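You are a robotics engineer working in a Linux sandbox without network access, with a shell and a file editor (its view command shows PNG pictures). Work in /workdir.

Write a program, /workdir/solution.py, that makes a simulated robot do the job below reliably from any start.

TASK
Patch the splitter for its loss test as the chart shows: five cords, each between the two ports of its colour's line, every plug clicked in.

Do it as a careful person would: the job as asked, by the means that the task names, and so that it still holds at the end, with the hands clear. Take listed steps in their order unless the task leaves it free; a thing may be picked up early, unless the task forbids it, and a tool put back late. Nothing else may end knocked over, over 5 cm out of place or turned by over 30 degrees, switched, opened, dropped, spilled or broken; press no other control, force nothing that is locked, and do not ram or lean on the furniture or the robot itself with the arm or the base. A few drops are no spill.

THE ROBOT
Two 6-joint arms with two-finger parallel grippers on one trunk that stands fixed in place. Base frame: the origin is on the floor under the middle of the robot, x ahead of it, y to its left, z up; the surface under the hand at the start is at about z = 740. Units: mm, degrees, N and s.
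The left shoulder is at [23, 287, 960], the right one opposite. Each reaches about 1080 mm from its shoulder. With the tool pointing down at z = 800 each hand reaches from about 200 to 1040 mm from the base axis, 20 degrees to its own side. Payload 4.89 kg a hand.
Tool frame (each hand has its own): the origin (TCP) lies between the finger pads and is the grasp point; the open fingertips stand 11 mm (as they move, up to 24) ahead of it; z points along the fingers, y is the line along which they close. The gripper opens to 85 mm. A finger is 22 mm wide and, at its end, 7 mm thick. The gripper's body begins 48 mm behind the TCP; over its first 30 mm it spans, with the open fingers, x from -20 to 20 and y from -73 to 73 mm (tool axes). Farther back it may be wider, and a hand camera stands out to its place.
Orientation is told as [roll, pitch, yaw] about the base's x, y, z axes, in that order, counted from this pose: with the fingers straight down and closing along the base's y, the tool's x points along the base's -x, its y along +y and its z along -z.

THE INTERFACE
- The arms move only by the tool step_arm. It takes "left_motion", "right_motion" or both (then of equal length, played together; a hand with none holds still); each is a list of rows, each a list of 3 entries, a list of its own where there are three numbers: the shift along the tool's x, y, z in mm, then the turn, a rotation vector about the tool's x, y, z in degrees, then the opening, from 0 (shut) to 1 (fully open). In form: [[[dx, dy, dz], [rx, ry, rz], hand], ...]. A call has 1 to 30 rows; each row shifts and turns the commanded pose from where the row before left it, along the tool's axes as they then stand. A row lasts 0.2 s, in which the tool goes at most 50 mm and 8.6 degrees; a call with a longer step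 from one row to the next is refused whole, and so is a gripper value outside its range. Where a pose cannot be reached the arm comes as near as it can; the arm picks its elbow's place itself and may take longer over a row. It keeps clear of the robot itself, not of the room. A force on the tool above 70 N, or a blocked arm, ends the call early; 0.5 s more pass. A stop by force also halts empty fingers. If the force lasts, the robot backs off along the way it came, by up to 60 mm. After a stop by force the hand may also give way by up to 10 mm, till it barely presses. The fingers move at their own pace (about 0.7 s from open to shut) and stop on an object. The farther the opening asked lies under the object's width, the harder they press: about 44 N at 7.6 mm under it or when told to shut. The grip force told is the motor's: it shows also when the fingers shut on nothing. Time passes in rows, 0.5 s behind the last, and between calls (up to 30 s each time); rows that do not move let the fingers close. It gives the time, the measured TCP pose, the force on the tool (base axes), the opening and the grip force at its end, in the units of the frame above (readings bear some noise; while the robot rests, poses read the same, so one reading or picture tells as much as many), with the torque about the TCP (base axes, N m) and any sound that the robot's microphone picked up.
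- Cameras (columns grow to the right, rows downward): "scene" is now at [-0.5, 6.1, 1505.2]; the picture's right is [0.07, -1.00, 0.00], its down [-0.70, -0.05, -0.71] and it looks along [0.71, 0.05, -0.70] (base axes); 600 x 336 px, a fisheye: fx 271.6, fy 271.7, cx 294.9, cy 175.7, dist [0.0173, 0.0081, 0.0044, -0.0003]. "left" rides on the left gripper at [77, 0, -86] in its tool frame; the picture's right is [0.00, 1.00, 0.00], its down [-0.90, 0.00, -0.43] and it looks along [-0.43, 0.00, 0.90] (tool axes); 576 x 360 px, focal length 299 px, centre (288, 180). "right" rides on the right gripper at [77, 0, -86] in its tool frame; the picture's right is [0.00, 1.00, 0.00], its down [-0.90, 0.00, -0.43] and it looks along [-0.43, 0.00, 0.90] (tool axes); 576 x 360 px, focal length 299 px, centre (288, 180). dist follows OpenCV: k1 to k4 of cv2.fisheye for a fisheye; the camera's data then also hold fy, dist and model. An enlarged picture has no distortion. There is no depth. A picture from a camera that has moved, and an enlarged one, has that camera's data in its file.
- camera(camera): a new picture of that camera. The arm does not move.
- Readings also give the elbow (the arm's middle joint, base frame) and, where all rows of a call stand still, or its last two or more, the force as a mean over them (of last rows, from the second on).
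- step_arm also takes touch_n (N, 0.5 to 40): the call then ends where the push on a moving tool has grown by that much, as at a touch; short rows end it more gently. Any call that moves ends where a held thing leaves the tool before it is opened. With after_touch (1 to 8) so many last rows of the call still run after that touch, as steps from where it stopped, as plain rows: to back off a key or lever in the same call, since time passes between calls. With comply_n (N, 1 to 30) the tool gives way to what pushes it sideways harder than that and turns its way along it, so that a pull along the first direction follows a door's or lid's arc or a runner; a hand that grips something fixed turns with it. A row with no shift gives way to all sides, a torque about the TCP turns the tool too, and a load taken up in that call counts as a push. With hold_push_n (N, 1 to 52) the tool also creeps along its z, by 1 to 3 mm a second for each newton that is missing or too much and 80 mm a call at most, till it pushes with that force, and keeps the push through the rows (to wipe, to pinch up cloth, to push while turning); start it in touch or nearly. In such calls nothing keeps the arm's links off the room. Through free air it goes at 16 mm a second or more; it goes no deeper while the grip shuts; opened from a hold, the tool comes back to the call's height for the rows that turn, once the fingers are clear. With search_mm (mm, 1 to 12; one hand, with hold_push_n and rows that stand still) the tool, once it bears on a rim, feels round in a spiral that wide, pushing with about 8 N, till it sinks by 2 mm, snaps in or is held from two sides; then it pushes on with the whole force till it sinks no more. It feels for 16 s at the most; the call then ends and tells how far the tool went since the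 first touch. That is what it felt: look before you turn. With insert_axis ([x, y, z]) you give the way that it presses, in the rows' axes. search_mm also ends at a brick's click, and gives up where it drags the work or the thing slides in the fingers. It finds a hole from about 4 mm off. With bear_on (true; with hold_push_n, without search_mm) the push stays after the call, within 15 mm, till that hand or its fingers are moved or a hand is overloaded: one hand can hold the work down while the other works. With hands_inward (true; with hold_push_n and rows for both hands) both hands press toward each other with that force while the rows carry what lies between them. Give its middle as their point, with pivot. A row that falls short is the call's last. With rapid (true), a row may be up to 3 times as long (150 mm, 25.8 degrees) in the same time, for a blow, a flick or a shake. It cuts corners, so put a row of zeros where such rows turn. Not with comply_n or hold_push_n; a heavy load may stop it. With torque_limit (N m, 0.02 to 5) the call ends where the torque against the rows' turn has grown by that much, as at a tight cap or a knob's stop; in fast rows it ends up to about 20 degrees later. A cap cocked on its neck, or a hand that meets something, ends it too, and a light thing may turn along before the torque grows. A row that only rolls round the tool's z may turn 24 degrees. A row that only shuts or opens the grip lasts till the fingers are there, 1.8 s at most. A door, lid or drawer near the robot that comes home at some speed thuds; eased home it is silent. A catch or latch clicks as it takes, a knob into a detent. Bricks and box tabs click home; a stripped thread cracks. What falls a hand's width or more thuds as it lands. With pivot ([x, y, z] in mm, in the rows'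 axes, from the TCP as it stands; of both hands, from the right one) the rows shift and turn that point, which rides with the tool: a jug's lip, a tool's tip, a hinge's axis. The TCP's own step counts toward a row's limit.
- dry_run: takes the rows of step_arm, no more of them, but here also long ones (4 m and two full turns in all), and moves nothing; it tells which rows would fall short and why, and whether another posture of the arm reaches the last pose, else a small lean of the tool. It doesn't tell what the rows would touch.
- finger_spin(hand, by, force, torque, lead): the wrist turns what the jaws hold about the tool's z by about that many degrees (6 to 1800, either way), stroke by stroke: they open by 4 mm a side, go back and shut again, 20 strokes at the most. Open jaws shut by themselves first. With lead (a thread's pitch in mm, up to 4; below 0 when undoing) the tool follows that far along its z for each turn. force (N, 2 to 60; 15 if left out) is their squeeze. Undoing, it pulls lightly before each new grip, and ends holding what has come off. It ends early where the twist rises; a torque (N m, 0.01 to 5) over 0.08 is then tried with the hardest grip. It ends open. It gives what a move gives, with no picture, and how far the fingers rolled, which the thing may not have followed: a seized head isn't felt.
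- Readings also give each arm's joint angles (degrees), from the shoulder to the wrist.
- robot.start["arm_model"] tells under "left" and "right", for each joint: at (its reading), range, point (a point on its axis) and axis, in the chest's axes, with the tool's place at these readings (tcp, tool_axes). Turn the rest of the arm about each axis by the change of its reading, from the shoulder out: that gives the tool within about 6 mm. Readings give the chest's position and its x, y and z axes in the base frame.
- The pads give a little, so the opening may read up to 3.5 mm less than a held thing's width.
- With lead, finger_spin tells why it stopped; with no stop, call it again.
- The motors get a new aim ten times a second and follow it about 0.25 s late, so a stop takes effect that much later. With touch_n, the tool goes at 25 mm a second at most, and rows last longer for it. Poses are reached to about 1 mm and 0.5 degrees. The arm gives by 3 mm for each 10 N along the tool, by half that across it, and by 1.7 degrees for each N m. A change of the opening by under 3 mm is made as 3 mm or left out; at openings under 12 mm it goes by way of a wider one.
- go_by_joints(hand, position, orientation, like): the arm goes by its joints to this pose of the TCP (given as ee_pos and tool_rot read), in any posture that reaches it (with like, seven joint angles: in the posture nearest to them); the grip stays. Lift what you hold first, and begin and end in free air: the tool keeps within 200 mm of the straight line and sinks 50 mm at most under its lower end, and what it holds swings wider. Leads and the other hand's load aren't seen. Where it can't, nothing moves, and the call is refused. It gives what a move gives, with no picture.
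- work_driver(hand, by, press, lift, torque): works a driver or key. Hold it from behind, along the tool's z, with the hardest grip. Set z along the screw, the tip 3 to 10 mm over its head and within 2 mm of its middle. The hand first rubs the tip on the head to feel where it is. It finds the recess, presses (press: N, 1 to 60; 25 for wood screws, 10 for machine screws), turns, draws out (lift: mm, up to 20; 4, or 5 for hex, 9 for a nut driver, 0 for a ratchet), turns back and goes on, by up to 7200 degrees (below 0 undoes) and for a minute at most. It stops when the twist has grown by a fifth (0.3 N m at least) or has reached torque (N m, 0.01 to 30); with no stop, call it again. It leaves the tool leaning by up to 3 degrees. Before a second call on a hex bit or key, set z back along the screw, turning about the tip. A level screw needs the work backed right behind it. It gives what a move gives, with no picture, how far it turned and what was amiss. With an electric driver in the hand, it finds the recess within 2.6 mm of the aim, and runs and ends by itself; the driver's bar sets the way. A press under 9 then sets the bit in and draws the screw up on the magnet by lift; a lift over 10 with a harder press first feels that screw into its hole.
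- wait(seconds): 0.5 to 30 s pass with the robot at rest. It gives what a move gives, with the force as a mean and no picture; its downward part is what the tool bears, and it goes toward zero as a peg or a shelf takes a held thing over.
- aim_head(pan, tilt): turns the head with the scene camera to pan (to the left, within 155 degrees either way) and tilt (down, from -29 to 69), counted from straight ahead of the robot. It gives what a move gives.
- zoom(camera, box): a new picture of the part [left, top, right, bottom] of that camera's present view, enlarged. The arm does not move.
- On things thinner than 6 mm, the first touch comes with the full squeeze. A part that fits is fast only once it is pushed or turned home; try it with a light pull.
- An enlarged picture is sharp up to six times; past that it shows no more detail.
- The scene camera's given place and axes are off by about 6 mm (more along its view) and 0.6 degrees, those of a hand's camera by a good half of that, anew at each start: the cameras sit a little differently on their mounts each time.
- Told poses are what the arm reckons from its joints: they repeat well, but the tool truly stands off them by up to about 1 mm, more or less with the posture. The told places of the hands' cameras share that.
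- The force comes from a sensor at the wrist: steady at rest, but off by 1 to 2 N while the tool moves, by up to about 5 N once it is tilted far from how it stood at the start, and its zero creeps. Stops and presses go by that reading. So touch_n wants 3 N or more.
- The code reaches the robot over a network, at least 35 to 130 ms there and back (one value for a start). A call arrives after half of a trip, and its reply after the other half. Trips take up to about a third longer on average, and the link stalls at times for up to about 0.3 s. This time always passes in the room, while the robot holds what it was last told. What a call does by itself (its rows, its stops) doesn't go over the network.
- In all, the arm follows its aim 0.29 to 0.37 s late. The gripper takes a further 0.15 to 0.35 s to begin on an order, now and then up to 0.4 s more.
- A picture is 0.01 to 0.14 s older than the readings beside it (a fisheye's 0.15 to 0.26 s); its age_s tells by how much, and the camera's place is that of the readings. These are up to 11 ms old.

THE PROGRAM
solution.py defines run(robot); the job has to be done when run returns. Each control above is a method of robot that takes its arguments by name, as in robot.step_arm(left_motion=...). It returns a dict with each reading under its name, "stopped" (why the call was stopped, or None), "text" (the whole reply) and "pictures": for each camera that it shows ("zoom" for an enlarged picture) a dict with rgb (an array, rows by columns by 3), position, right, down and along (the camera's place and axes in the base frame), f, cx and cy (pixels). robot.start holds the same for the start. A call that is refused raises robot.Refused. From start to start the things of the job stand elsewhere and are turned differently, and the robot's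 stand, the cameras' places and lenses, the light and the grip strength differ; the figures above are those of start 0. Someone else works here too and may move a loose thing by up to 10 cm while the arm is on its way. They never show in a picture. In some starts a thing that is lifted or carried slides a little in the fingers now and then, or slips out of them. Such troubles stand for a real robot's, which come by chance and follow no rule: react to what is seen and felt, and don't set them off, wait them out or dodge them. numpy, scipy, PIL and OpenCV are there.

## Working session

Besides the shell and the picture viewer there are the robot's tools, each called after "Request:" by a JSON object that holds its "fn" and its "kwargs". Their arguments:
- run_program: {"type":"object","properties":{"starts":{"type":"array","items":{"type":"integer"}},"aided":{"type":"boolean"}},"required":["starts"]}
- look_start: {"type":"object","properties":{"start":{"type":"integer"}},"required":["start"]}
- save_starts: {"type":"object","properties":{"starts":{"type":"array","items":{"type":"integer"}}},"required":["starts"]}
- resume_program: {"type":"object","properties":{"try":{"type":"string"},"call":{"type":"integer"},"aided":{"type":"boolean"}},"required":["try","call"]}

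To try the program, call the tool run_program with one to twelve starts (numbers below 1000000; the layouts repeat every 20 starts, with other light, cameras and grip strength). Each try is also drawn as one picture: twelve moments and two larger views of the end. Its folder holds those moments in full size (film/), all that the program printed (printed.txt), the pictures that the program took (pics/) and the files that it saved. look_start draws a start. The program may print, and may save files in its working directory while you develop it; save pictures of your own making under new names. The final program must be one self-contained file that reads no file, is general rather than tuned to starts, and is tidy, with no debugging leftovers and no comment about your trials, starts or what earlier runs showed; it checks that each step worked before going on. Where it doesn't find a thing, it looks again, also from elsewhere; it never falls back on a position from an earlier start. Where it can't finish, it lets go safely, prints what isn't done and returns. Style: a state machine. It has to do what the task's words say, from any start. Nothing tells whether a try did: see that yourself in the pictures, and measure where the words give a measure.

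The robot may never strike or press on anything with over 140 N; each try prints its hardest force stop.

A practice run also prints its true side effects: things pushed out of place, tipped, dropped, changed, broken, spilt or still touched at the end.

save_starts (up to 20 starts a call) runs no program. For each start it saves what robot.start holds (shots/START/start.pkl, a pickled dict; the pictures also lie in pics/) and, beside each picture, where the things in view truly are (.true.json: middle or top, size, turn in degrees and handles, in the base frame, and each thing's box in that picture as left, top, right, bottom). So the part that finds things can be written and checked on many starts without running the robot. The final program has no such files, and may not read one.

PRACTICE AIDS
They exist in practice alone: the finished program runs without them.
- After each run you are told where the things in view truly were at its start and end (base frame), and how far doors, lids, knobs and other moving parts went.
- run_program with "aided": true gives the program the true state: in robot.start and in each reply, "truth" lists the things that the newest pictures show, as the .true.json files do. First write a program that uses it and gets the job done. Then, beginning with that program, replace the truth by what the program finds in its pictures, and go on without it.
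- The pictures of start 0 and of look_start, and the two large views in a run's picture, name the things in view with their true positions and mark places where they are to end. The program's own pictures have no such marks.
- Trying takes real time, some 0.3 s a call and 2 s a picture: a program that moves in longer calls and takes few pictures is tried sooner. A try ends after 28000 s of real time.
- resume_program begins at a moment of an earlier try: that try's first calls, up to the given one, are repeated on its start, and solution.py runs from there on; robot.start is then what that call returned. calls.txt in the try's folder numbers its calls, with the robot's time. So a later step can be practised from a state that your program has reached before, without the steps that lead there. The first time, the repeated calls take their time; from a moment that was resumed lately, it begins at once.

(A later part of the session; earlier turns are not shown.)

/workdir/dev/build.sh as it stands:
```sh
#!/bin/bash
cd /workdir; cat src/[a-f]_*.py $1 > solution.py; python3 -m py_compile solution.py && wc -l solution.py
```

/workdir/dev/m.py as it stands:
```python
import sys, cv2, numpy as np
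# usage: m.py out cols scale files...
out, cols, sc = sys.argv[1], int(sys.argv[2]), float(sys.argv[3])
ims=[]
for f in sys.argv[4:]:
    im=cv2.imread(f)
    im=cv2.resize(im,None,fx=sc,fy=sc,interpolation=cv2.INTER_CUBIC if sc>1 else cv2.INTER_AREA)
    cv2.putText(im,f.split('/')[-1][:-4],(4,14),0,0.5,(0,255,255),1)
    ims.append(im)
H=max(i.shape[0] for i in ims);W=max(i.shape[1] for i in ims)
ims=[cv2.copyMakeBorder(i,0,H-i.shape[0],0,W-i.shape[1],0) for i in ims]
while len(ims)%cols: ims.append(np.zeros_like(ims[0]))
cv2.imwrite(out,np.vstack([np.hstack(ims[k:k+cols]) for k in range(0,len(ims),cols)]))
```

Request:
{"fn": "run_program", "kwargs": {"starts": [120,121,122,123,124,125,126,127,128,129,130,131], "aided": false}}

```text
start 120: the program ran to its end; ended at 1176 s after 494 calls; force stops 0; side effects: none; picture: runs/029_start120/film.png
truly, at the start (base frame, mm): yellow test cord middle [622.0, 73.0, 742.0]; yellow cord plug middle [741.0, 79.0, 744.0], turned -100.0 degrees; yellow cord plug middle [732.0, 28.0, 744.0], turned -100.0 degrees; blue test cord middle [598.0, -170.0, 742.0]; blue cord plug middle [701.0, -111.0, 744.0], turned -73.0 degrees; blue cord plug middle [716.0, -161.0, 744.0], turned -73.0 degrees; orange test cord middle [672.0, 181.0, 742.0]; orange cord plug middle [787.0, 170.0, 744.0], turned -108.0 degrees; orange cord plug middle [771.0, 120.0, 744.0], turned -108.0 degrees; green test cord middle [687.0, -203.0, 742.0]; green cord plug middle [793.0, -150.0, 744.0], turned -81.0 degrees; green cord plug middle [802.0, -201.0, 744.0], turned -81.0 degrees; brown test cord middle [681.0, -108.0, 742.0]; brown cord plug middle [780.0, -47.0, 744.0], turned -69.0 degrees; brown cord plug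 middle [797.0, -96.0, 744.0], turned -70.0 degrees; teal sample bobbin middle [680.0, -625.0, 758.0], turned 180.0 degrees
truly, at the end (base frame, mm): yellow test cord middle [725.0, 82.0, 760.0]; yellow cord plug middle [832.0, 150.0, 788.0], turned -90.0 degrees; yellow cord plug middle [832.0, 22.0, 788.0], turned -90.0 degrees; blue test cord middle [732.0, -135.0, 763.0]; blue cord plug middle [832.0, -26.0, 788.0], turned -90.0 degrees; blue cord plug middle [832.0, -232.0, 788.0], turned -90.0 degrees; orange test cord middle [736.0, -158.0, 763.0]; orange cord plug middle [832.0, -58.0, 788.0], turned -90.0 degrees; orange cord plug middle [832.0, -264.0, 788.0], turned -90.0 degrees; green test cord middle [737.0, -197.0, 760.0]; green cord plug middle [832.0, -90.0, 788.0], turned -90.0 degrees; green cord plug middle [832.0, -296.0, 788.0], turned -90.0 degrees; brown test cord middle [736.0, -223.0, 760.0]; brown cord plug middle [832.0, -122.0, 788.0], turned -90.0 degrees; brown cord plug middle [832.0, -328.0, 788.0], turned -90.0 degrees; folded blue t-shirt middle [606.0, 659.0, 788.0], turned -90.0 degrees
Chart: yellow LASER to IN, blue 1 to A, orange 2 to B, green 3 to C, brown 4 to D
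The brown plug has clicked into D.
The brown plug has clicked into 4.
The green plug has clicked into C.
The green plug has clicked into 3.
The orange plug has clicked into B.
The orange plug has clicked into 2.
The blue plug has clicked into A.
The blue plug has clicked into 1.
The yellow plug has clicked into IN.
The yellow plug has clicked into LASER.
Done: all five cords are patched.

start 121: the program ran to its end; ended at 1078 s after 495 calls; force stops 0; side effects: none; picture: runs/029_start121/film.png
truly, at the start (base frame, mm): yellow test cord middle [427.0, 184.0, 742.0]; yellow cord plug middle [538.0, 227.0, 744.0], turned -82.0 degrees; yellow cord plug middle [546.0, 176.0, 744.0], turned -82.0 degrees; blue test cord middle [423.0, -41.0, 742.0]; blue cord plug middle [540.0, -10.0, 744.0], turned -90.0 degrees; blue cord plug middle [538.0, -62.0, 744.0], turned -89.0 degrees; orange test cord middle [470.0, 377.0, 742.0]; orange cord plug middle [586.0, 373.0, 744.0], turned -105.0 degrees; orange cord plug middle [573.0, 323.0, 744.0], turned -105.0 degrees; green test cord middle [465.0, -69.0, 743.0]; green cord plug middle [575.0, -104.0, 744.0], turned -120.0 degrees; green cord plug middle [550.0, -149.0, 744.0], turned -120.0 degrees; brown test cord middle [471.0, 84.0, 742.0]; brown cord plug middle [585.0, 106.0, 744.0], turned -92.0 degrees; brown cord plug middle [584.0, 54.0, 744.0], turned -92.0 degrees
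truly, at the end (base frame, mm): yellow test cord middle [525.0, 232.0, 760.0]; yellow cord plug middle [632.0, 300.0, 788.0], turned -90.0 degrees; yellow cord plug middle [632.0, 172.0, 788.0], turned -90.0 degrees; blue test cord middle [533.0, 15.0, 762.0]; blue cord plug middle [632.0, -82.0, 788.0], turned -90.0 degrees; orange test cord middle [535.0, -17.0, 763.0]; orange cord plug middle [632.0, 92.0, 788.0], turned -90.0 degrees; orange cord plug middle [632.0, -114.0, 788.0], turned -90.0 degrees; green test cord middle [539.0, -37.0, 761.0]; green cord plug middle [632.0, -146.0, 788.0], turned -90.0 degrees; brown test cord middle [536.0, -74.0, 760.0]; brown cord plug middle [632.0, 28.0, 788.0], turned -90.0 degrees; brown cord plug middle [632.0, -178.0, 788.0], turned -90.0 degrees; teal sample bobbin middle [480.0, -475.0, 758.0], turned 180.0 degrees; brown sample bobbin middle [565.0, -475.0, 758.0], turned 180.0 degrees; white sample bobbin middle [480.0, -555.0, 758.0], turned 180.0 degrees
Chart: yellow LASER to IN, blue 1 to A, orange 2 to B, green 3 to C, brown 4 to D
The brown plug has clicked into D.
The brown plug has clicked into 4.
The green plug has clicked into C.
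The green plug has clicked into 3.
The orange plug has clicked into B.
The orange plug has clicked into 2.
The blue plug has clicked into A.
The blue plug has clicked into 1.
The yellow plug has clicked into IN.
The yellow plug has clicked into LASER.
Done: all five cords are patched.

start 122: the program ran to its end; ended at 1192 s after 541 calls; force stops 0; side effects: none; picture: runs/029_start122/film.png
truly, at the start (base frame, mm): yellow test cord middle [550.0, 168.0, 742.0]; yellow cord plug middle [669.0, 166.0, 744.0], turned -104.0 degrees; yellow cord plug middle [657.0, 115.0, 744.0], turned -104.0 degrees; blue test cord middle [541.0, -50.0, 742.0]; blue cord plug middle [660.0, -58.0, 744.0], turned -106.0 degrees; blue cord plug middle [645.0, -108.0, 744.0], turned -106.0 degrees; orange test cord middle [551.0, 292.0, 742.0]; orange cord plug middle [664.0, 320.0, 744.0], turned -89.0 degrees; orange cord plug middle [665.0, 268.0, 744.0], turned -89.0 degrees; green test cord middle [545.0, -217.0, 742.0]; green cord plug middle [657.0, -184.0, 744.0], turned -86.0 degrees; green cord plug middle [660.0, -236.0, 744.0], turned -86.0 degrees; brown test cord middle [574.0, -21.0, 743.0]; brown cord plug middle [674.0, 36.0, 744.0], turned -74.0 degrees; brown cord plug middle [690.0, -14.0, 744.0], turned -74.0 degrees
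truly, at the end (base frame, mm): yellow test cord middle [625.0, 182.0, 760.0]; yellow cord plug middle [732.0, 250.0, 788.0], turned -90.0 degrees; yellow cord plug middle [732.0, 122.0, 788.0], turned -90.0 degrees; blue test cord middle [632.0, -31.0, 761.0]; blue cord plug middle [732.0, -132.0, 788.0], turned -90.0 degrees; orange test cord middle [636.0, -64.0, 763.0]; orange cord plug middle [732.0, 42.0, 788.0], turned -90.0 degrees; orange cord plug middle [732.0, -164.0, 788.0], turned -90.0 degrees; green test cord middle [636.0, -92.0, 760.0]; green cord plug middle [732.0, -196.0, 788.0], turned -90.0 degrees; brown test cord middle [636.0, -124.0, 759.0]; brown cord plug middle [732.0, -22.0, 788.0], turned -90.0 degrees; brown cord plug middle [732.0, -228.0, 788.0], turned -90.0 degrees; teal sample bobbin middle [580.0, -525.0, 758.0], turned 180.0 degrees; white sample bobbin middle [580.0, -605.0, 758.0], turned 180.0 degrees; brown sample bobbin middle [665.0, -525.0, 758.0], turned 180.0 degrees
Chart: yellow LASER to IN, blue 1 to A, orange 2 to B, green 3 to C, brown 4 to D
The brown plug has clicked into D.
The brown plug has clicked into 4.
The green plug has clicked into C.
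The green plug has clicked into 3.
The blue plug has clicked into A.
The blue plug has clicked into 1.
The orange plug has clicked into B.
The orange plug has clicked into 2.
The yellow plug has clicked into IN.
The yellow plug has clicked into LASER.
Done: all five cords are patched.

start 123: the program ran to its end; ended at 1092 s after 493 calls; force stops 0; side effects: none; picture: runs/029_start123/film.png
truly, at the start (base frame, mm): yellow test cord middle [678.0, 105.0, 742.0]; yellow cord plug middle [790.0, 145.0, 744.0], turned -83.0 degrees; yellow cord plug middle [796.0, 94.0, 744.0], turned -83.0 degrees; blue test cord middle [624.0, -90.0, 742.0]; blue cord plug middle [742.0, -106.0, 744.0], turned -110.0 degrees; blue cord plug middle [724.0, -155.0, 744.0], turned -110.0 degrees; orange test cord middle [572.0, 56.0, 743.0]; orange cord plug middle [681.0, 99.0, 744.0], turned -78.0 degrees; orange cord plug middle [687.0, 48.0, 744.0], turned -79.0 degrees; green test cord middle [633.0, -180.0, 742.0]; green cord plug middle [742.0, -221.0, 744.0], turned -123.0 degrees; green cord plug middle [713.0, -264.0, 744.0], turned -123.0 degrees; brown test cord middle [639.0, 6.0, 742.0]; brown cord plug middle [755.0, 3.0, 744.0], turned -104.0 degrees; brown cord plug middle [742.0, -47.0, 744.0], turned -104.0 degrees; teal sample bobbin middle [680.0, -575.0, 758.0], turned 180.0 degrees
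truly, at the end (base frame, mm): yellow test cord middle [725.0, 132.0, 760.0]; yellow cord plug middle [832.0, 200.0, 788.0], turned -90.0 degrees; yellow cord plug middle [832.0, 72.0, 788.0], turned -90.0 degrees; blue test cord middle [732.0, -84.0, 763.0]; blue cord plug middle [832.0, 24.0, 788.0], turned -90.0 degrees; blue cord plug middle [832.0, -182.0, 788.0], turned -90.0 degrees; orange test cord middle [736.0, -119.0, 763.0]; orange cord plug middle [832.0, -9.0, 788.0], turned -89.0 degrees; orange cord plug middle [832.0, -214.0, 788.0], turned -90.0 degrees; green test cord middle [737.0, -137.0, 762.0]; green cord plug middle [832.0, -246.0, 788.0], turned -90.0 degrees; brown test cord middle [736.0, -175.0, 760.0]; brown cord plug middle [832.0, -72.0, 788.0], turned -90.0 degrees; brown cord plug middle [832.0, -278.0, 788.0], turned -90.0 degrees; teal sample bobbin middle [680.0, -575.0, 758.0], turned 180.0 degrees; folded blue t-shirt middle [606.0, 709.0, 788.0], turned -90.0 degrees
Chart: yellow LASER to IN, blue 1 to A, orange 2 to B, green 3 to C, brown 4 to D
The brown plug has clicked into D.
The brown plug has clicked into 4.
The green plug has clicked into C.
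The green plug has clicked into 3.
The orange plug has clicked into B.
The orange plug has clicked into 2.
The blue plug has clicked into A.
The blue plug has clicked into 1.
The yellow plug has clicked into IN.
The yellow plug has clicked into LASER.
Done: all five cords are patched.

start 124: the program ran to its end; ended at 1083 s after 491 calls; force stops 0; side effects: none; picture: runs/029_start124/film.png
truly, at the start (base frame, mm): yellow test cord middle [562.0, 84.0, 742.0]; yellow cord plug middle [679.0, 106.0, 744.0], turned -92.0 degrees; yellow cord plug middle [678.0, 54.0, 744.0], turned -92.0 degrees; blue test cord middle [603.0, -86.0, 743.0]; blue cord plug middle [718.0, -102.0, 744.0], turned -111.0 degrees; blue cord plug middle [703.0, -153.0, 744.0], turned -111.0 degrees; orange test cord middle [520.0, 180.0, 742.0]; orange cord plug middle [621.0, 236.0, 744.0], turned -74.0 degrees; orange cord plug middle [636.0, 186.0, 744.0], turned -74.0 degrees; green test cord middle [486.0, -221.0, 742.0]; green cord plug middle [587.0, -164.0, 744.0], turned -73.0 degrees; green cord plug middle [602.0, -214.0, 744.0], turned -73.0 degrees; brown test cord middle [539.0, -14.0, 743.0]; brown cord plug middle [654.0, 9.0, 744.0], turned -92.0 degrees; brown cord plug middle [651.0, -41.0, 744.0], turned -93.0 degrees; patching chart middle [994.0, -118.0, 873.0], turned -87.0 degrees
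truly, at the end (base frame, mm): yellow test cord middle [625.0, 132.0, 761.0]; yellow cord plug middle [732.0, 200.0, 788.0], turned -90.0 degrees; yellow cord plug middle [732.0, 72.0, 788.0], turned -90.0 degrees; blue test cord middle [633.0, -81.0, 761.0]; blue cord plug middle [732.0, -182.0, 788.0], turned -90.0 degrees; orange test cord middle [636.0, -112.0, 761.0]; orange cord plug middle [732.0, -8.0, 788.0], turned -90.0 degrees; orange cord plug middle [732.0, -214.0, 788.0], turned -90.0 degrees; green test cord middle [636.0, -143.0, 760.0]; green cord plug middle [732.0, -246.0, 788.0], turned -90.0 degrees; brown test cord middle [636.0, -174.0, 760.0]; brown cord plug middle [732.0, -72.0, 788.0], turned -90.0 degrees; brown cord plug middle [732.0, -278.0, 788.0], turned -90.0 degrees; teal sample bobbin middle [580.0, -575.0, 758.0], turned 180.0 degrees; brown sample bobbin middle [665.0, -575.0, 758.0], turned 180.0 degrees; white sample bobbin middle [580.0, -655.0, 758.0], turned 180.0 degrees
Chart: yellow LASER to IN, blue 1 to A, orange 2 to B, green 3 to C, brown 4 to D
The brown plug has clicked into D.
The brown plug has clicked into 4.
The green plug has clicked into C.
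The green plug has clicked into 3.
The orange plug has clicked into B.
The orange plug has clicked into 2.
The blue plug has clicked into A.
The blue plug has clicked into 1.
The yellow plug has clicked into IN.
The yellow plug has clicked into LASER.
Done: all five cords are patched.

start 125: the program ran to its end; ended at 1092 s after 488 calls; force stops 0; side effects: none; picture: runs/029_start125/film.png
truly, at the start (base frame, mm): yellow test cord middle [461.0, 124.0, 742.0]; yellow cord plug middle [577.0, 95.0, 744.0], turned -117.0 degrees; yellow cord plug middle [554.0, 48.0, 744.0], turned -117.0 degrees; blue test cord middle [478.0, -78.0, 742.0]; blue cord plug middle [596.0, -91.0, 744.0], turned -109.0 degrees; blue cord plug middle [579.0, -141.0, 744.0], turned -109.0 degrees; orange test cord middle [529.0, 286.0, 742.0]; orange cord plug middle [642.0, 259.0, 744.0], turned -116.0 degrees; orange cord plug middle [619.0, 212.0, 744.0], turned -116.0 degrees; green test cord middle [525.0, -237.0, 742.0]; green cord plug middle [633.0, -194.0, 744.0], turned -81.0 degrees; green cord plug middle [641.0, -245.0, 744.0], turned -81.0 degrees; brown test cord middle [545.0, 0.0, 742.0]; brown cord plug middle [653.0, 49.0, 744.0], turned -82.0 degrees; brown cord plug middle [660.0, -2.0, 744.0], turned -82.0 degrees; brown sample bobbin middle [615.0, -575.0, 758.0], turned 180.0 degrees
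truly, at the end (base frame, mm): yellow test cord middle [575.0, 132.0, 760.0]; yellow cord plug middle [682.0, 200.0, 788.0], turned -90.0 degrees; yellow cord plug middle [682.0, 72.0, 788.0], turned -90.0 degrees; blue test cord middle [582.0, -83.0, 763.0]; blue cord plug middle [682.0, 24.0, 788.0], turned -90.0 degrees; blue cord plug middle [682.0, -182.0, 788.0], turned -90.0 degrees; orange test cord middle [586.0, -113.0, 762.0]; orange cord plug middle [682.0, -8.0, 788.0], turned -90.0 degrees; orange cord plug middle [682.0, -214.0, 788.0], turned -90.0 degrees; green test cord middle [587.0, -143.0, 761.0]; green cord plug middle [682.0, -40.0, 788.0], turned -90.0 degrees; green cord plug middle [682.0, -246.0, 788.0], turned -90.0 degrees; brown test cord middle [586.0, -177.0, 760.0]; brown cord plug middle [682.0, -72.0, 788.0], turned -90.0 degrees; brown cord plug middle [682.0, -278.0, 788.0], turned -90.0 degrees; teal sample bobbin middle [530.0, -575.0, 758.0], turned 180.0 degrees
Chart: yellow LASER to IN, blue 1 to A, orange 2 to B, green 3 to C, brown 4 to D
The brown plug has clicked into D.
The brown plug has clicked into 4.
The green plug has clicked into C.
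The green plug has clicked into 3.
The orange plug has clicked into B.
The orange plug has clicked into 2.
The yellow plug has clicked into IN.
The yellow plug has clicked into LASER.
The blue plug has clicked into A.
The blue plug has clicked into 1.
Done: all five cords are patched.

start 126: the program ran to its end; ended at 1196 s after 528 calls; force stops 0; side effects: none; picture: runs/029_start126/film.png
truly, at the start (base frame, mm): yellow test cord middle [598.0, -1.0, 742.0]; yellow cord plug middle [717.0, 10.0, 744.0], turned -97.0 degrees; yellow cord plug middle [710.0, -41.0, 744.0], turned -97.0 degrees; blue test cord middle [548.0, -164.0, 743.0]; blue cord plug middle [666.0, -180.0, 744.0], turned -111.0 degrees; blue cord plug middle [648.0, -229.0, 744.0], turned -110.0 degrees; orange test cord middle [510.0, 88.0, 742.0]; orange cord plug middle [622.0, 119.0, 744.0], turned -87.0 degrees; orange cord plug middle [625.0, 67.0, 744.0], turned -87.0 degrees; green test cord middle [496.0, -294.0, 742.0]; green cord plug middle [608.0, -263.0, 744.0], turned -87.0 degrees; green cord plug middle [611.0, -315.0, 744.0], turned -87.0 degrees; brown test cord middle [515.0, -146.0, 743.0]; brown cord plug middle [615.0, -87.0, 744.0], turned -73.0 degrees; brown cord plug middle [631.0, -135.0, 744.0], turned -74.0 degrees
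truly, at the end (base frame, mm): yellow test cord middle [644.0, 47.0, 773.0]; yellow cord plug middle [732.0, -28.0, 788.0], turned -90.0 degrees; yellow cord plug middle [732.0, 100.0, 788.0], turned 90.0 degrees; blue test cord middle [632.0, -184.0, 764.0]; blue cord plug middle [732.0, -76.0, 788.0], turned -90.0 degrees; blue cord plug middle [732.0, -282.0, 788.0], turned -90.0 degrees; orange test cord middle [636.0, -218.0, 763.0]; orange cord plug middle [732.0, -108.0, 788.0], turned -90.0 degrees; orange cord plug middle [732.0, -314.0, 788.0], turned -90.0 degrees; green test cord middle [637.0, -236.0, 761.0]; green cord plug middle [732.0, -140.0, 788.0], turned -90.0 degrees; green cord plug middle [732.0, -346.0, 788.0], turned -90.0 degrees; brown test cord middle [638.0, -275.0, 758.0]; brown cord plug middle [732.0, -172.0, 788.0], turned -90.0 degrees; brown cord plug middle [732.0, -378.0, 788.0], turned -90.0 degrees; folded blue t-shirt middle [506.0, 609.0, 788.0], turned -90.0 degrees
Chart: yellow LASER to IN, blue 1 to A, orange 2 to B, green 3 to C, brown 4 to D
The brown plug has clicked into D.
The brown plug has clicked into 4.
The green plug has clicked into C.
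The green plug has clicked into 3.
The orange plug has clicked into B.
The orange plug has clicked into 2.
The blue plug has clicked into A.
The blue plug has clicked into 1.
The yellow plug has clicked into IN.
The yellow plug has clicked into LASER.
Done: all five cords are patched.

start 127: the program ran to its end; ended at 1085 s after 499 calls; force stops 0; side effects: none; picture: runs/029_start127/film.png
truly, at the start (base frame, mm): yellow test cord middle [506.0, 40.0, 743.0]; yellow cord plug middle [609.0, 90.0, 744.0], turned -79.0 degrees; yellow cord plug middle [629.0, 40.0, 744.0], turned -80.0 degrees; blue test cord middle [504.0, -214.0, 743.0]; blue cord plug middle [602.0, -145.0, 744.0], turned -67.0 degrees; blue cord plug middle [620.0, -191.0, 745.0], turned -69.0 degrees; orange test cord middle [500.0, 145.0, 742.0]; orange cord plug middle [591.0, 217.0, 744.0], turned -64.0 degrees; orange cord plug middle [613.0, 170.0, 744.0], turned -64.0 degrees; green test cord middle [514.0, -227.0, 743.0]; green cord plug middle [632.0, -240.0, 744.0], turned -111.0 degrees; green cord plug middle [610.0, -291.0, 744.0], turned -105.0 degrees; brown test cord middle [483.0, -13.0, 743.0]; brown cord plug middle [598.0, -31.0, 744.0], turned -111.0 degrees; brown cord plug middle [579.0, -79.0, 744.0], turned -112.0 degrees; brown sample bobbin middle [615.0, -625.0, 758.0], turned 180.0 degrees
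truly, at the end (base frame, mm): yellow test cord middle [575.0, 82.0, 760.0]; yellow cord plug middle [682.0, 150.0, 788.0], turned -90.0 degrees; yellow cord plug middle [682.0, 22.0, 788.0], turned -90.0 degrees; blue test cord middle [583.0, -135.0, 762.0]; blue cord plug middle [682.0, -26.0, 788.0], turned -90.0 degrees; blue cord plug middle [682.0, -232.0, 788.0], turned -90.0 degrees; orange test cord middle [586.0, -169.0, 762.0]; orange cord plug middle [682.0, -58.0, 788.0], turned -90.0 degrees; orange cord plug middle [682.0, -264.0, 788.0], turned -90.0 degrees; green test cord middle [587.0, -188.0, 761.0]; green cord plug middle [682.0, -296.0, 788.0], turned -90.0 degrees; brown test cord middle [586.0, -223.0, 760.0]; brown cord plug middle [682.0, -122.0, 788.0], turned -90.0 degrees; brown cord plug middle [682.0, -328.0, 788.0], turned -90.0 degrees; teal sample bobbin middle [530.0, -625.0, 758.0], turned 180.0 degrees; folded blue t-shirt middle [456.0, 659.0, 788.0], turned -90.0 degrees
Chart: yellow LASER to IN, blue 1 to A, orange 2 to B, green 3 to C, brown 4 to D
The brown plug has clicked into D.
The brown plug has clicked into 4.
The green plug has clicked into C.
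The green plug has clicked into 3.
The orange plug has clicked into B.
The orange plug has clicked into 2.
The blue plug has clicked into A.
The blue plug has clicked into 1.
The yellow plug has clicked into IN.
The yellow plug has clicked into LASER.
Done: all five cords are patched.

start 128: the program ran to its end; ended at 1288 s after 582 calls; force stops 0; side effects: none; picture: runs/029_start128/film.png
truly, at the start (base frame, mm): yellow test cord middle [483.0, 101.0, 743.0]; yellow cord plug middle [595.0, 156.0, 744.0], turned -74.0 degrees; yellow cord plug middle [594.0, 105.0, 744.0], turned -75.0 degrees; blue test cord middle [492.0, -58.0, 743.0]; blue cord plug middle [604.0, -18.0, 744.0], turned -84.0 degrees; blue cord plug middle [610.0, -69.0, 744.0], turned -85.0 degrees; orange test cord middle [544.0, 328.0, 742.0]; orange cord plug middle [660.0, 336.0, 744.0], turned -99.0 degrees; orange cord plug middle [652.0, 285.0, 744.0], turned -99.0 degrees; green test cord middle [517.0, -117.0, 743.0]; green cord plug middle [626.0, -153.0, 744.0], turned -120.0 degrees; green cord plug middle [602.0, -198.0, 744.0], turned -123.0 degrees; brown test cord middle [536.0, 44.0, 743.0]; brown cord plug middle [649.0, 68.0, 744.0], turned -90.0 degrees; brown cord plug middle [650.0, 16.0, 744.0], turned -90.0 degrees; patching chart middle [946.0, 139.0, 873.0], turned -94.0 degrees
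truly, at the end (base frame, mm): yellow test cord middle [575.0, 178.0, 761.0]; yellow cord plug middle [682.0, 250.0, 788.0], turned -90.0 degrees; yellow cord plug middle [682.0, 122.0, 788.0], turned -90.0 degrees; blue test cord middle [583.0, -29.0, 761.0]; blue cord plug middle [682.0, 74.0, 788.0], turned -90.0 degrees; blue cord plug middle [682.0, -132.0, 788.0], turned -90.0 degrees; orange test cord middle [590.0, -60.0, 776.0]; orange cord plug middle [682.0, -164.0, 788.0], turned -90.0 degrees; orange cord plug middle [682.0, 42.0, 788.0], turned 90.0 degrees; green test cord middle [586.0, -95.0, 761.0]; green cord plug middle [682.0, -196.0, 788.0], turned -90.0 degrees; brown test cord middle [587.0, -123.0, 759.0]; brown cord plug middle [682.0, -22.0, 788.0], turned -90.0 degrees; brown cord plug middle [682.0, -228.0, 788.0], turned -90.0 degrees; teal sample bobbin middle [530.0, -525.0, 758.0], turned 180.0 degrees; brown sample bobbin middle [615.0, -525.0, 758.0], turned 180.0 degrees
Chart: yellow LASER to IN, blue 1 to A, orange 2 to B, green 3 to C, brown 4 to D
The brown plug has clicked into D.
The brown plug has clicked into 4.
The green plug has clicked into C.
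The green plug has clicked into 3.
The yellow plug has clicked into IN.
The yellow plug has clicked into LASER.
The blue plug has clicked into A.
The blue plug has clicked into 1.
The orange plug has clicked into B.
Setback: the orange plug does not go into port 2
The orange plug has clicked into 2.
Done: all five cords are patched.

start 129: the program ran to its end; ended at 1112 s after 494 calls; force stops 0; side effects: none; picture: runs/029_start129/film.png
truly, at the start (base frame, mm): yellow test cord middle [609.0, 8.0, 742.0]; yellow cord plug middle [726.0, 29.0, 744.0], turned -93.0 degrees; yellow cord plug middle [724.0, -23.0, 744.0], turned -93.0 degrees; blue test cord middle [532.0, -101.0, 742.0]; blue cord plug middle [651.0, -114.0, 744.0], turned -109.0 degrees; blue cord plug middle [634.0, -163.0, 744.0], turned -109.0 degrees; orange test cord middle [587.0, 81.0, 742.0]; orange cord plug middle [691.0, 132.0, 744.0], turned -77.0 degrees; orange cord plug middle [703.0, 81.0, 744.0], turned -77.0 degrees; green test cord middle [620.0, -287.0, 742.0]; green cord plug middle [715.0, -220.0, 744.0], turned -67.0 degrees; green cord plug middle [735.0, -268.0, 744.0], turned -67.0 degrees; brown test cord middle [641.0, -174.0, 742.0]; brown cord plug middle [749.0, -131.0, 744.0], turned -81.0 degrees; brown cord plug middle [757.0, -182.0, 744.0], turned -81.0 degrees; brown sample bobbin middle [715.0, -675.0, 758.0], turned 180.0 degrees
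truly, at the end (base frame, mm): yellow test cord middle [676.0, 33.0, 758.0]; yellow cord plug middle [782.0, 100.0, 788.0], turned -90.0 degrees; yellow cord plug middle [782.0, -28.0, 788.0], turned -90.0 degrees; blue test cord middle [682.0, -184.0, 763.0]; blue cord plug middle [782.0, -76.0, 788.0], turned -90.0 degrees; blue cord plug middle [782.0, -282.0, 788.0], turned -90.0 degrees; orange test cord middle [686.0, -219.0, 762.0]; orange cord plug middle [782.0, -108.0, 788.0], turned -90.0 degrees; orange cord plug middle [782.0, -314.0, 788.0], turned -90.0 degrees; green test cord middle [687.0, -237.0, 762.0]; green cord plug middle [782.0, -140.0, 788.0], turned -90.0 degrees; green cord plug middle [782.0, -346.0, 788.0], turned -90.0 degrees; brown test cord middle [686.0, -275.0, 760.0]; brown cord plug middle [782.0, -172.0, 788.0], turned -90.0 degrees; brown cord plug middle [782.0, -378.0, 788.0], turned -90.0 degrees; folded blue t-shirt middle [556.0, 609.0, 788.0], turned -90.0 degrees
Chart: yellow LASER to IN, blue 1 to A, orange 2 to B, green 3 to C, brown 4 to D
The brown plug has clicked into D.
The brown plug has clicked into 4.
The green plug has clicked into C.
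The green plug has clicked into 3.
The orange plug has clicked into B.
The orange plug has clicked into 2.
The blue plug has clicked into A.
The blue plug has clicked into 1.
The yellow plug has clicked into IN.
The yellow plug has clicked into LASER.
Done: all five cords are patched.

start 130: the program ran to its end; ended at 1170 s after 519 calls; force stops 0; side effects: none; picture: runs/029_start130/film.png
truly, at the start (base frame, mm): yellow test cord middle [509.0, 88.0, 742.0]; yellow cord plug middle [627.0, 108.0, 744.0], turned -89.0 degrees; yellow cord plug middle [623.0, 62.0, 744.0], turned -97.0 degrees; blue test cord middle [524.0, -56.0, 742.0]; blue cord plug middle [642.0, -73.0, 744.0], turned -111.0 degrees; blue cord plug middle [623.0, -122.0, 744.0], turned -111.0 degrees; orange test cord middle [562.0, 166.0, 742.0]; orange cord plug middle [657.0, 238.0, 744.0], turned -64.0 degrees; orange cord plug middle [673.0, 188.0, 744.0], turned -65.0 degrees; green test cord middle [588.0, -211.0, 742.0]; green cord plug middle [704.0, -205.0, 744.0], turned -100.0 degrees; green cord plug middle [695.0, -257.0, 744.0], turned -100.0 degrees; brown test cord middle [583.0, 25.0, 742.0]; brown cord plug middle [699.0, 22.0, 744.0], turned -105.0 degrees; brown cord plug middle [686.0, -28.0, 744.0], turned -105.0 degrees
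truly, at the end (base frame, mm): yellow test cord middle [625.0, 128.0, 761.0]; yellow cord plug middle [732.0, 200.0, 788.0], turned -90.0 degrees; yellow cord plug middle [732.0, 72.0, 788.0], turned -90.0 degrees; blue test cord middle [632.0, -83.0, 762.0]; blue cord plug middle [732.0, 24.0, 788.0], turned -90.0 degrees; blue cord plug middle [732.0, -182.0, 788.0], turned -90.0 degrees; orange test cord middle [636.0, -112.0, 762.0]; orange cord plug middle [732.0, -8.0, 788.0], turned -90.0 degrees; orange cord plug middle [732.0, -214.0, 788.0], turned -90.0 degrees; green test cord middle [637.0, -143.0, 760.0]; green cord plug middle [732.0, -246.0, 788.0], turned -90.0 degrees; brown test cord middle [636.0, -175.0, 760.0]; brown cord plug middle [732.0, -72.0, 788.0], turned -90.0 degrees; brown cord plug middle [732.0, -278.0, 788.0], turned -90.0 degrees; teal sample bobbin middle [580.0, -575.0, 758.0], turned 180.0 degrees; brown sample bobbin middle [665.0, -575.0, 758.0], turned 180.0 degrees
Chart: yellow LASER to IN, blue 1 to A, orange 2 to B, green 3 to C, brown 4 to D
The brown plug has clicked into D.
The brown plug has clicked into 4.
The green plug has clicked into C.
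The green plug has clicked into 3.
The orange plug has clicked into B.
The orange plug has clicked into 2.
The blue plug has clicked into A.
The blue plug has clicked into 1.
Setback: the yellow plug has moved in the fingers
The yellow plug has clicked into IN.
The yellow plug has clicked into LASER.
Done: all five cords are patched.

start 131: the program ran to its end; ended at 1303 s after 587 calls; force stops 0; side effects: none; picture: runs/029_start131/film.png
truly, at the start (base frame, mm): yellow test cord middle [452.0, 4.0, 742.0]; yellow cord plug middle [571.0, 0.0, 744.0], turned -104.0 degrees; yellow cord plug middle [558.0, -50.0, 744.0], turned -104.0 degrees; blue test cord middle [483.0, -202.0, 742.0]; blue cord plug middle [602.0, -191.0, 744.0], turned -97.0 degrees; blue cord plug middle [595.0, -243.0, 744.0], turned -97.0 degrees; orange test cord middle [535.0, 105.0, 742.0]; orange cord plug middle [635.0, 163.0, 744.0], turned -73.0 degrees; orange cord plug middle [651.0, 114.0, 744.0], turned -73.0 degrees; green test cord middle [526.0, -304.0, 742.0]; green cord plug middle [642.0, -299.0, 744.0], turned -101.0 degrees; green cord plug middle [632.0, -351.0, 744.0], turned -101.0 degrees; brown test cord middle [498.0, -102.0, 742.0]; brown cord plug middle [612.0, -82.0, 744.0], turned -93.0 degrees; brown cord plug middle [610.0, -134.0, 744.0], turned -93.0 degrees
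truly, at the end (base frame, mm): yellow test cord middle [575.0, 32.0, 760.0]; yellow cord plug middle [682.0, 100.0, 788.0], turned -90.0 degrees; yellow cord plug middle [682.0, -28.0, 788.0], turned -90.0 degrees; blue test cord middle [582.0, -182.0, 763.0]; blue cord plug middle [682.0, -76.0, 788.0], turned -90.0 degrees; blue cord plug middle [682.0, -282.0, 788.0], turned -90.0 degrees; orange test cord middle [586.0, -213.0, 762.0]; orange cord plug middle [682.0, -108.0, 788.0], turned -90.0 degrees; orange cord plug middle [682.0, -314.0, 788.0], turned -90.0 degrees; green test cord middle [586.0, -241.0, 760.0]; green cord plug middle [682.0, -140.0, 788.0], turned -90.0 degrees; green cord plug middle [681.0, -346.0, 787.0], turned -90.0 degrees; brown test cord middle [586.0, -274.0, 759.0]; brown cord plug middle [682.0, -172.0, 788.0], turned -90.0 degrees; brown cord plug middle [682.0, -378.0, 788.0], turned -90.0 degrees; folded blue t-shirt middle [456.0, 609.0, 788.0], turned -90.0 degrees
Chart: yellow LASER to IN, blue 1 to A, orange 2 to B, green 3 to C, brown 4 to D
Setback: the brown plug has fallen out of port D
Setback: the brown plug was stuck in port D
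The brown plug has clicked into D.
The brown plug has clicked into 4.
The green plug has clicked into C.
The green plug has clicked into 3.
The orange plug has clicked into B.
The orange plug has clicked into 2.
The yellow plug has clicked into IN.
The yellow plug has clicked into LASER.
The blue plug has clicked into A.
The blue plug has clicked into 1.
Done: all five cords are patched.
```

```bash
cd /workdir; ls runs/029_start131/pics | grep png | tr '\n' ' '; echo; cat dev/pic.py; sed -n 100,260p runs/029_start131/calls.txt | awk '{printf "%s:%s ",$1,substr($4,1,4)}'
```

```text
000_left.png 000_right.png 000_scene.png 005_scene.png 006_zoom.png 007_zoom.png 009_zoom.png 012_zoom.png 014_zoom.png 016_zoom.png 020_zoom.png 022_zoom.png 024_zoom.png 031_zoom.png 033_zoom.png 036_zoom.png 038_zoom.png 042_zoom.png 044_zoom.png 046_zoom.png 049_zoom.png 054_zoom.png 055_zoom.png 056_zoom.png 073_zoom.png 074_zoom.png 075_zoom.png 077_zoom.png 080_zoom.png 106_zoom.png 107_zoom.png 108_zoom.png 111_zoom.png 113_zoom.png 138_zoom.png 139_zoom.png 140_zoom.png 143_zoom.png 145_zoom.png 153_zoom.png 162_zoom.png 179_zoom.png 189_zoom.png 191_zoom.png 194_zoom.png 196_zoom.png 199_zoom.png 220_zoom.png 222_zoom.png 226_zoom.png 228_zoom.png 230_zoom.png 232_zoom.png 233_zoom.png 234_zoom.png 236_zoom.png 238_zoom.png 246_zoom.png 254_zoom.png 276_zoom.png 277_zoom.png 278_zoom.png 280_zoom.png 282_zoom.png 291_zoom.png 295_zoom.png 312_zoom.png 313_zoom.png 314_zoom.png 317_zoom.png 319_zoom.png 327_zoom.png 336_zoom.png 357_zoom.png 358_zoom.png 359_zoom.png 361_zoom.png 363_zoom.png 372_zoom.png 375_zoom.png 394_zoom.png 395_zoom.png 396_zoom.png 398_zoom.png 400_zoom.png 410_zoom.png 418_zoom.png 434_zoom.png 435_zoom.png 436_zoom.png 438_zoom.png 440_zoom.png 450_zoom.png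 453_zoom.png 471_zoom.png 472_zoom.png 473_zoom.png 475_zoom.png 477_zoom.png 486_zoom.png 494_zoom.png 514_zoom.png 515_zoom.png 516_zoom.png 518_zoom.png 520_zoom.png 527_zoom.png 530_zoom.png 550_zoom.png 551_zoom.png 552_zoom.png 554_zoom.png 556_zoom.png 566_zoom.png 574_zoom.png 595_zoom.png 596_zoom.png 597_zoom.png 599_zoom.png 601_zoom.png 607_zoom.png 611_zoom.png 630_zoom.png 632_zoom.png 635_zoom.png 637_zoom.png 639_zoom.png 
"""pic.py run call [call...] -> paths of the pictures taken in those calls (or the last before)."""
import sys, glob, os
def pics(run):
    calls=[int(l.split()[0]) for l in open(f'{run}/calls.txt') if l.split()[0].isdigit() and l.split()[3].rstrip(':,') in ('zoom','camera')]
    files=sorted((f for f in glob.glob(f'{run}/pics/*.png') if not os.path.basename(f).startswith('000')), key=lambda f:int(os.path.basename(f).split('_')[0]))
    assert len(calls)==len(files),(len(calls),len(files))
    return dict(zip(calls,files))
def at(run,call):
    p=pics(run); return p[max(c for c in p if c<=call)]
if __name__=='__main__':
    print(' '.join(at(sys.argv[1],int(c)) for c in sys.argv[2:]))
100:step 101:step 102:step 103:step 104:step 105:step 106:step 107:step 108:step 109:step 110:step 111:zoom 112:zoom 113:zoom 114:step 115:zoom 116:step 117:zoom 118:step 119:step 120:step 121:step 122:step 123:step 124:zoom 125:step 126:step 127:step 128:step 129:step 130:step 131:zoom 132:step 133:step 134:step 135:step 136:step 137:step 138:step 139:step 140:step 141:step 142:step 143:step 144:step 145:step 146:step 147:zoom 148:step 149:step 150:step 151:step 152:step 153:step 154:step 155:step 156:zoom 157:step 158:zoom 159:step 160:step 161:zoom 162:step 163:zoom 164:step 165:zoom 166:step 167:step 168:step 169:step 170:step 171:step 172:step 173:step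 174:step 175:step 176:step 177:step 178:step 179:step 180:step 181:step 182:step 183:step 184:step 185:zoom 186:step 187:zoom 188:step 189:step 190:zoom 191:step 192:zoom 193:step 194:zoom 195:step 196:zoom 197:zoom 198:zoom 199:step 200:zoom 201:step 202:zoom 203:step 204:step 205:step 206:step 207:step 208:step 209:zoom 210:step 211:step 212:step 213:step 214:step 215:step 216:zoom 217:step 218:step 219:step 220:step 221:step 222:step 223:step 224:step 225:step 226:step 227:step 228:step 229:step 230:step 231:step 232:step 233:step 234:step 235:step 236:zoom 237:zoom 238:zoom 239:step 240:zoom 241:step 242:zoom 243:step 244:step 245:step 246:step 247:step 248:step 249:step 250:step 251:zoom 252:step 253:step 254:zoom 255:step 256:step 257:step 258:step 259:step 260:step 
```

View /workdir/runs/029_start131/film.png

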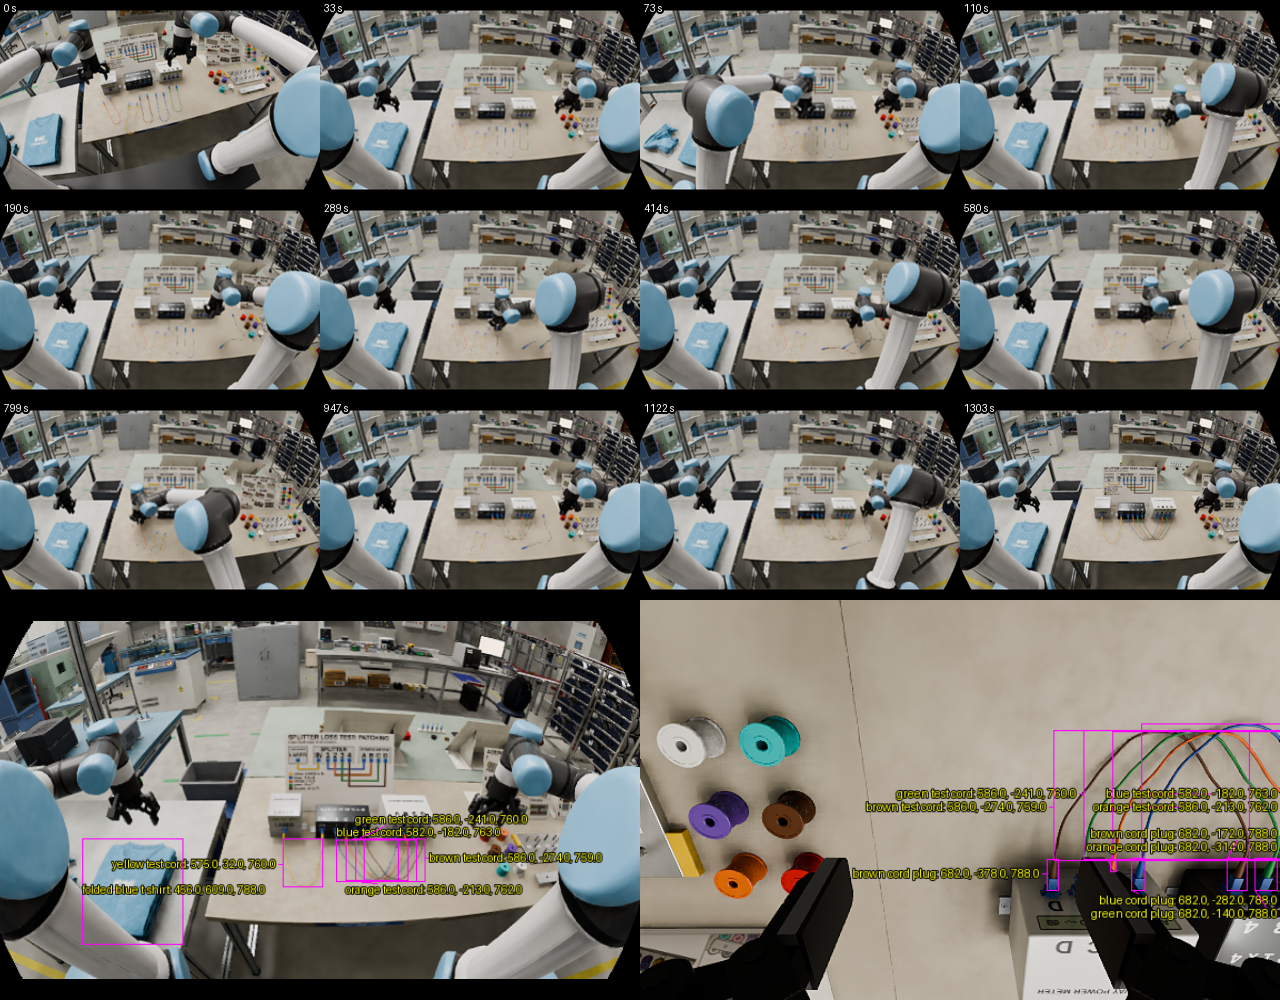

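```bash
cd /workdir && P=runs/029_start131/pics; python dev/m.py /tmp/v.png 3 0.75 $P/145_zoom.png $P/153_zoom.png $P/162_zoom.png $P/179_zoom.png $P/199_zoom.png $P/230_zoom.png $P/635_zoom.png $P/637_zoom.png $P/639_zoom.png; sed -n 132,186p runs/029_start131/calls.txt | cut -c1-160
```

```text
132 343.0 s step_arm
133 344.4 s step_arm
134 346.1 s step_arm
135 347.2 s step_arm
136 348.4 s step_arm
137 349.5 s step_arm
138 350.7 s step_arm
139 351.8 s step_arm
140 353.0 s step_arm
141 354.1 s step_arm
142 355.3 s step_arm
143 356.4 s step_arm
144 357.6 s step_arm
145 358.8 s step_arm
146 360.9 s step_arm
147 361.0 s zoom
148 362.8 s step_arm
149 365.1 s step_arm
150 366.9 s step_arm
151 368.7 s step_arm
152 372.1 s step_arm
153 377.1 s step_arm
154 378.6 s step_arm
155 381.6 s step_arm
156 381.7 s zoom
157 383.3 s step_arm
158 383.4 s zoom
159 386.8 s step_arm
160 389.5 s step_arm
161 389.6 s zoom
162 391.4 s step_arm
163 391.5 s zoom
164 392.7 s step_arm
165 392.8 s zoom
166 394.8 s step_arm
167 396.9 s step_arm
168 397.9 s step_arm
169 398.8 s step_arm
170 399.8 s step_arm
171 400.7 s step_arm
172 403.1 s step_arm
173 404.7 s step_arm
174 406.4 s step_arm
175 410.0 s step_arm
176 410.9 s step_arm
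177 413.7 s step_arm
178 416.2 s step_arm
179 417.1 s step_arm
180 418.5 s step_arm
181 423.7 s step_arm
182 428.6 s step_arm
183 430.3 s step_arm
184 433.2 s step_arm
185 433.3 s zoom
186 434.9 s step_arm
```

View /tmp/v.png

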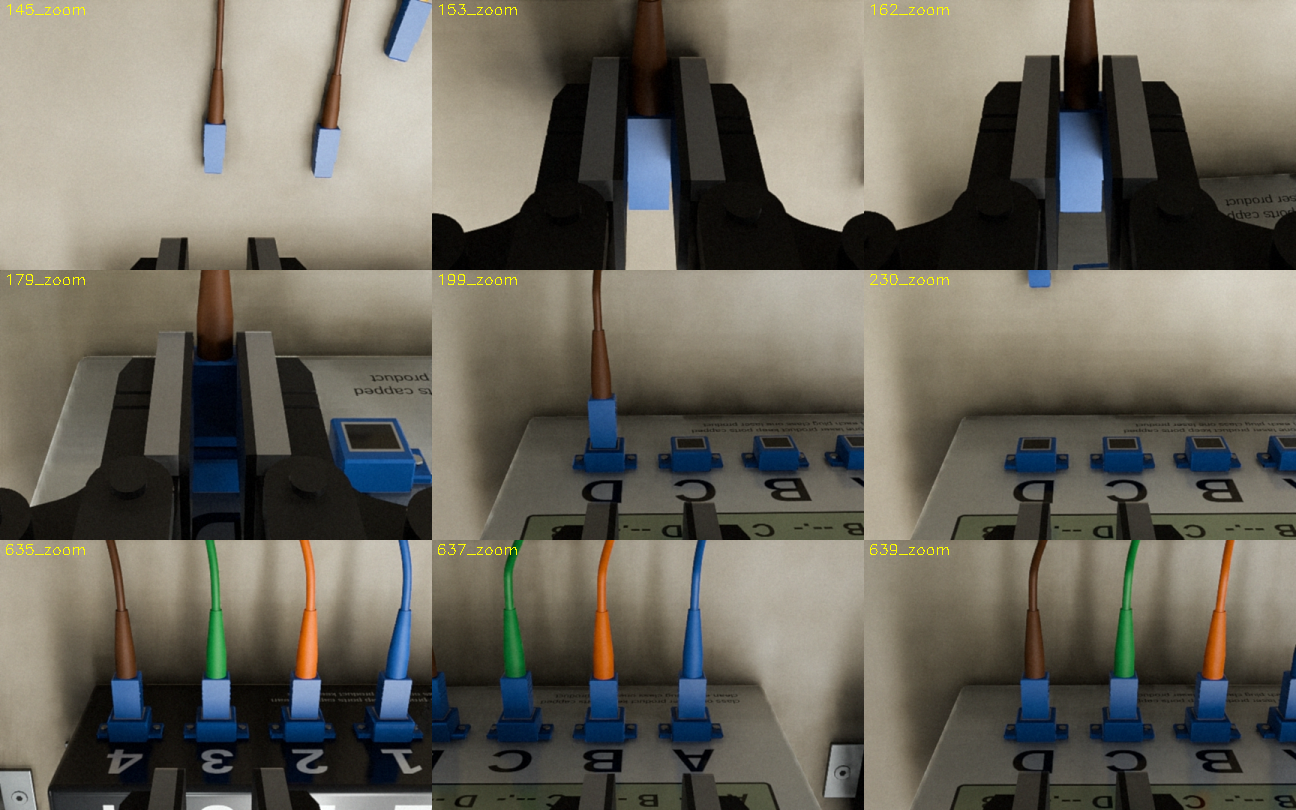

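```bash
cd /workdir && dev/build.sh dev/hook.py
```

```text
1729 solution.py
```

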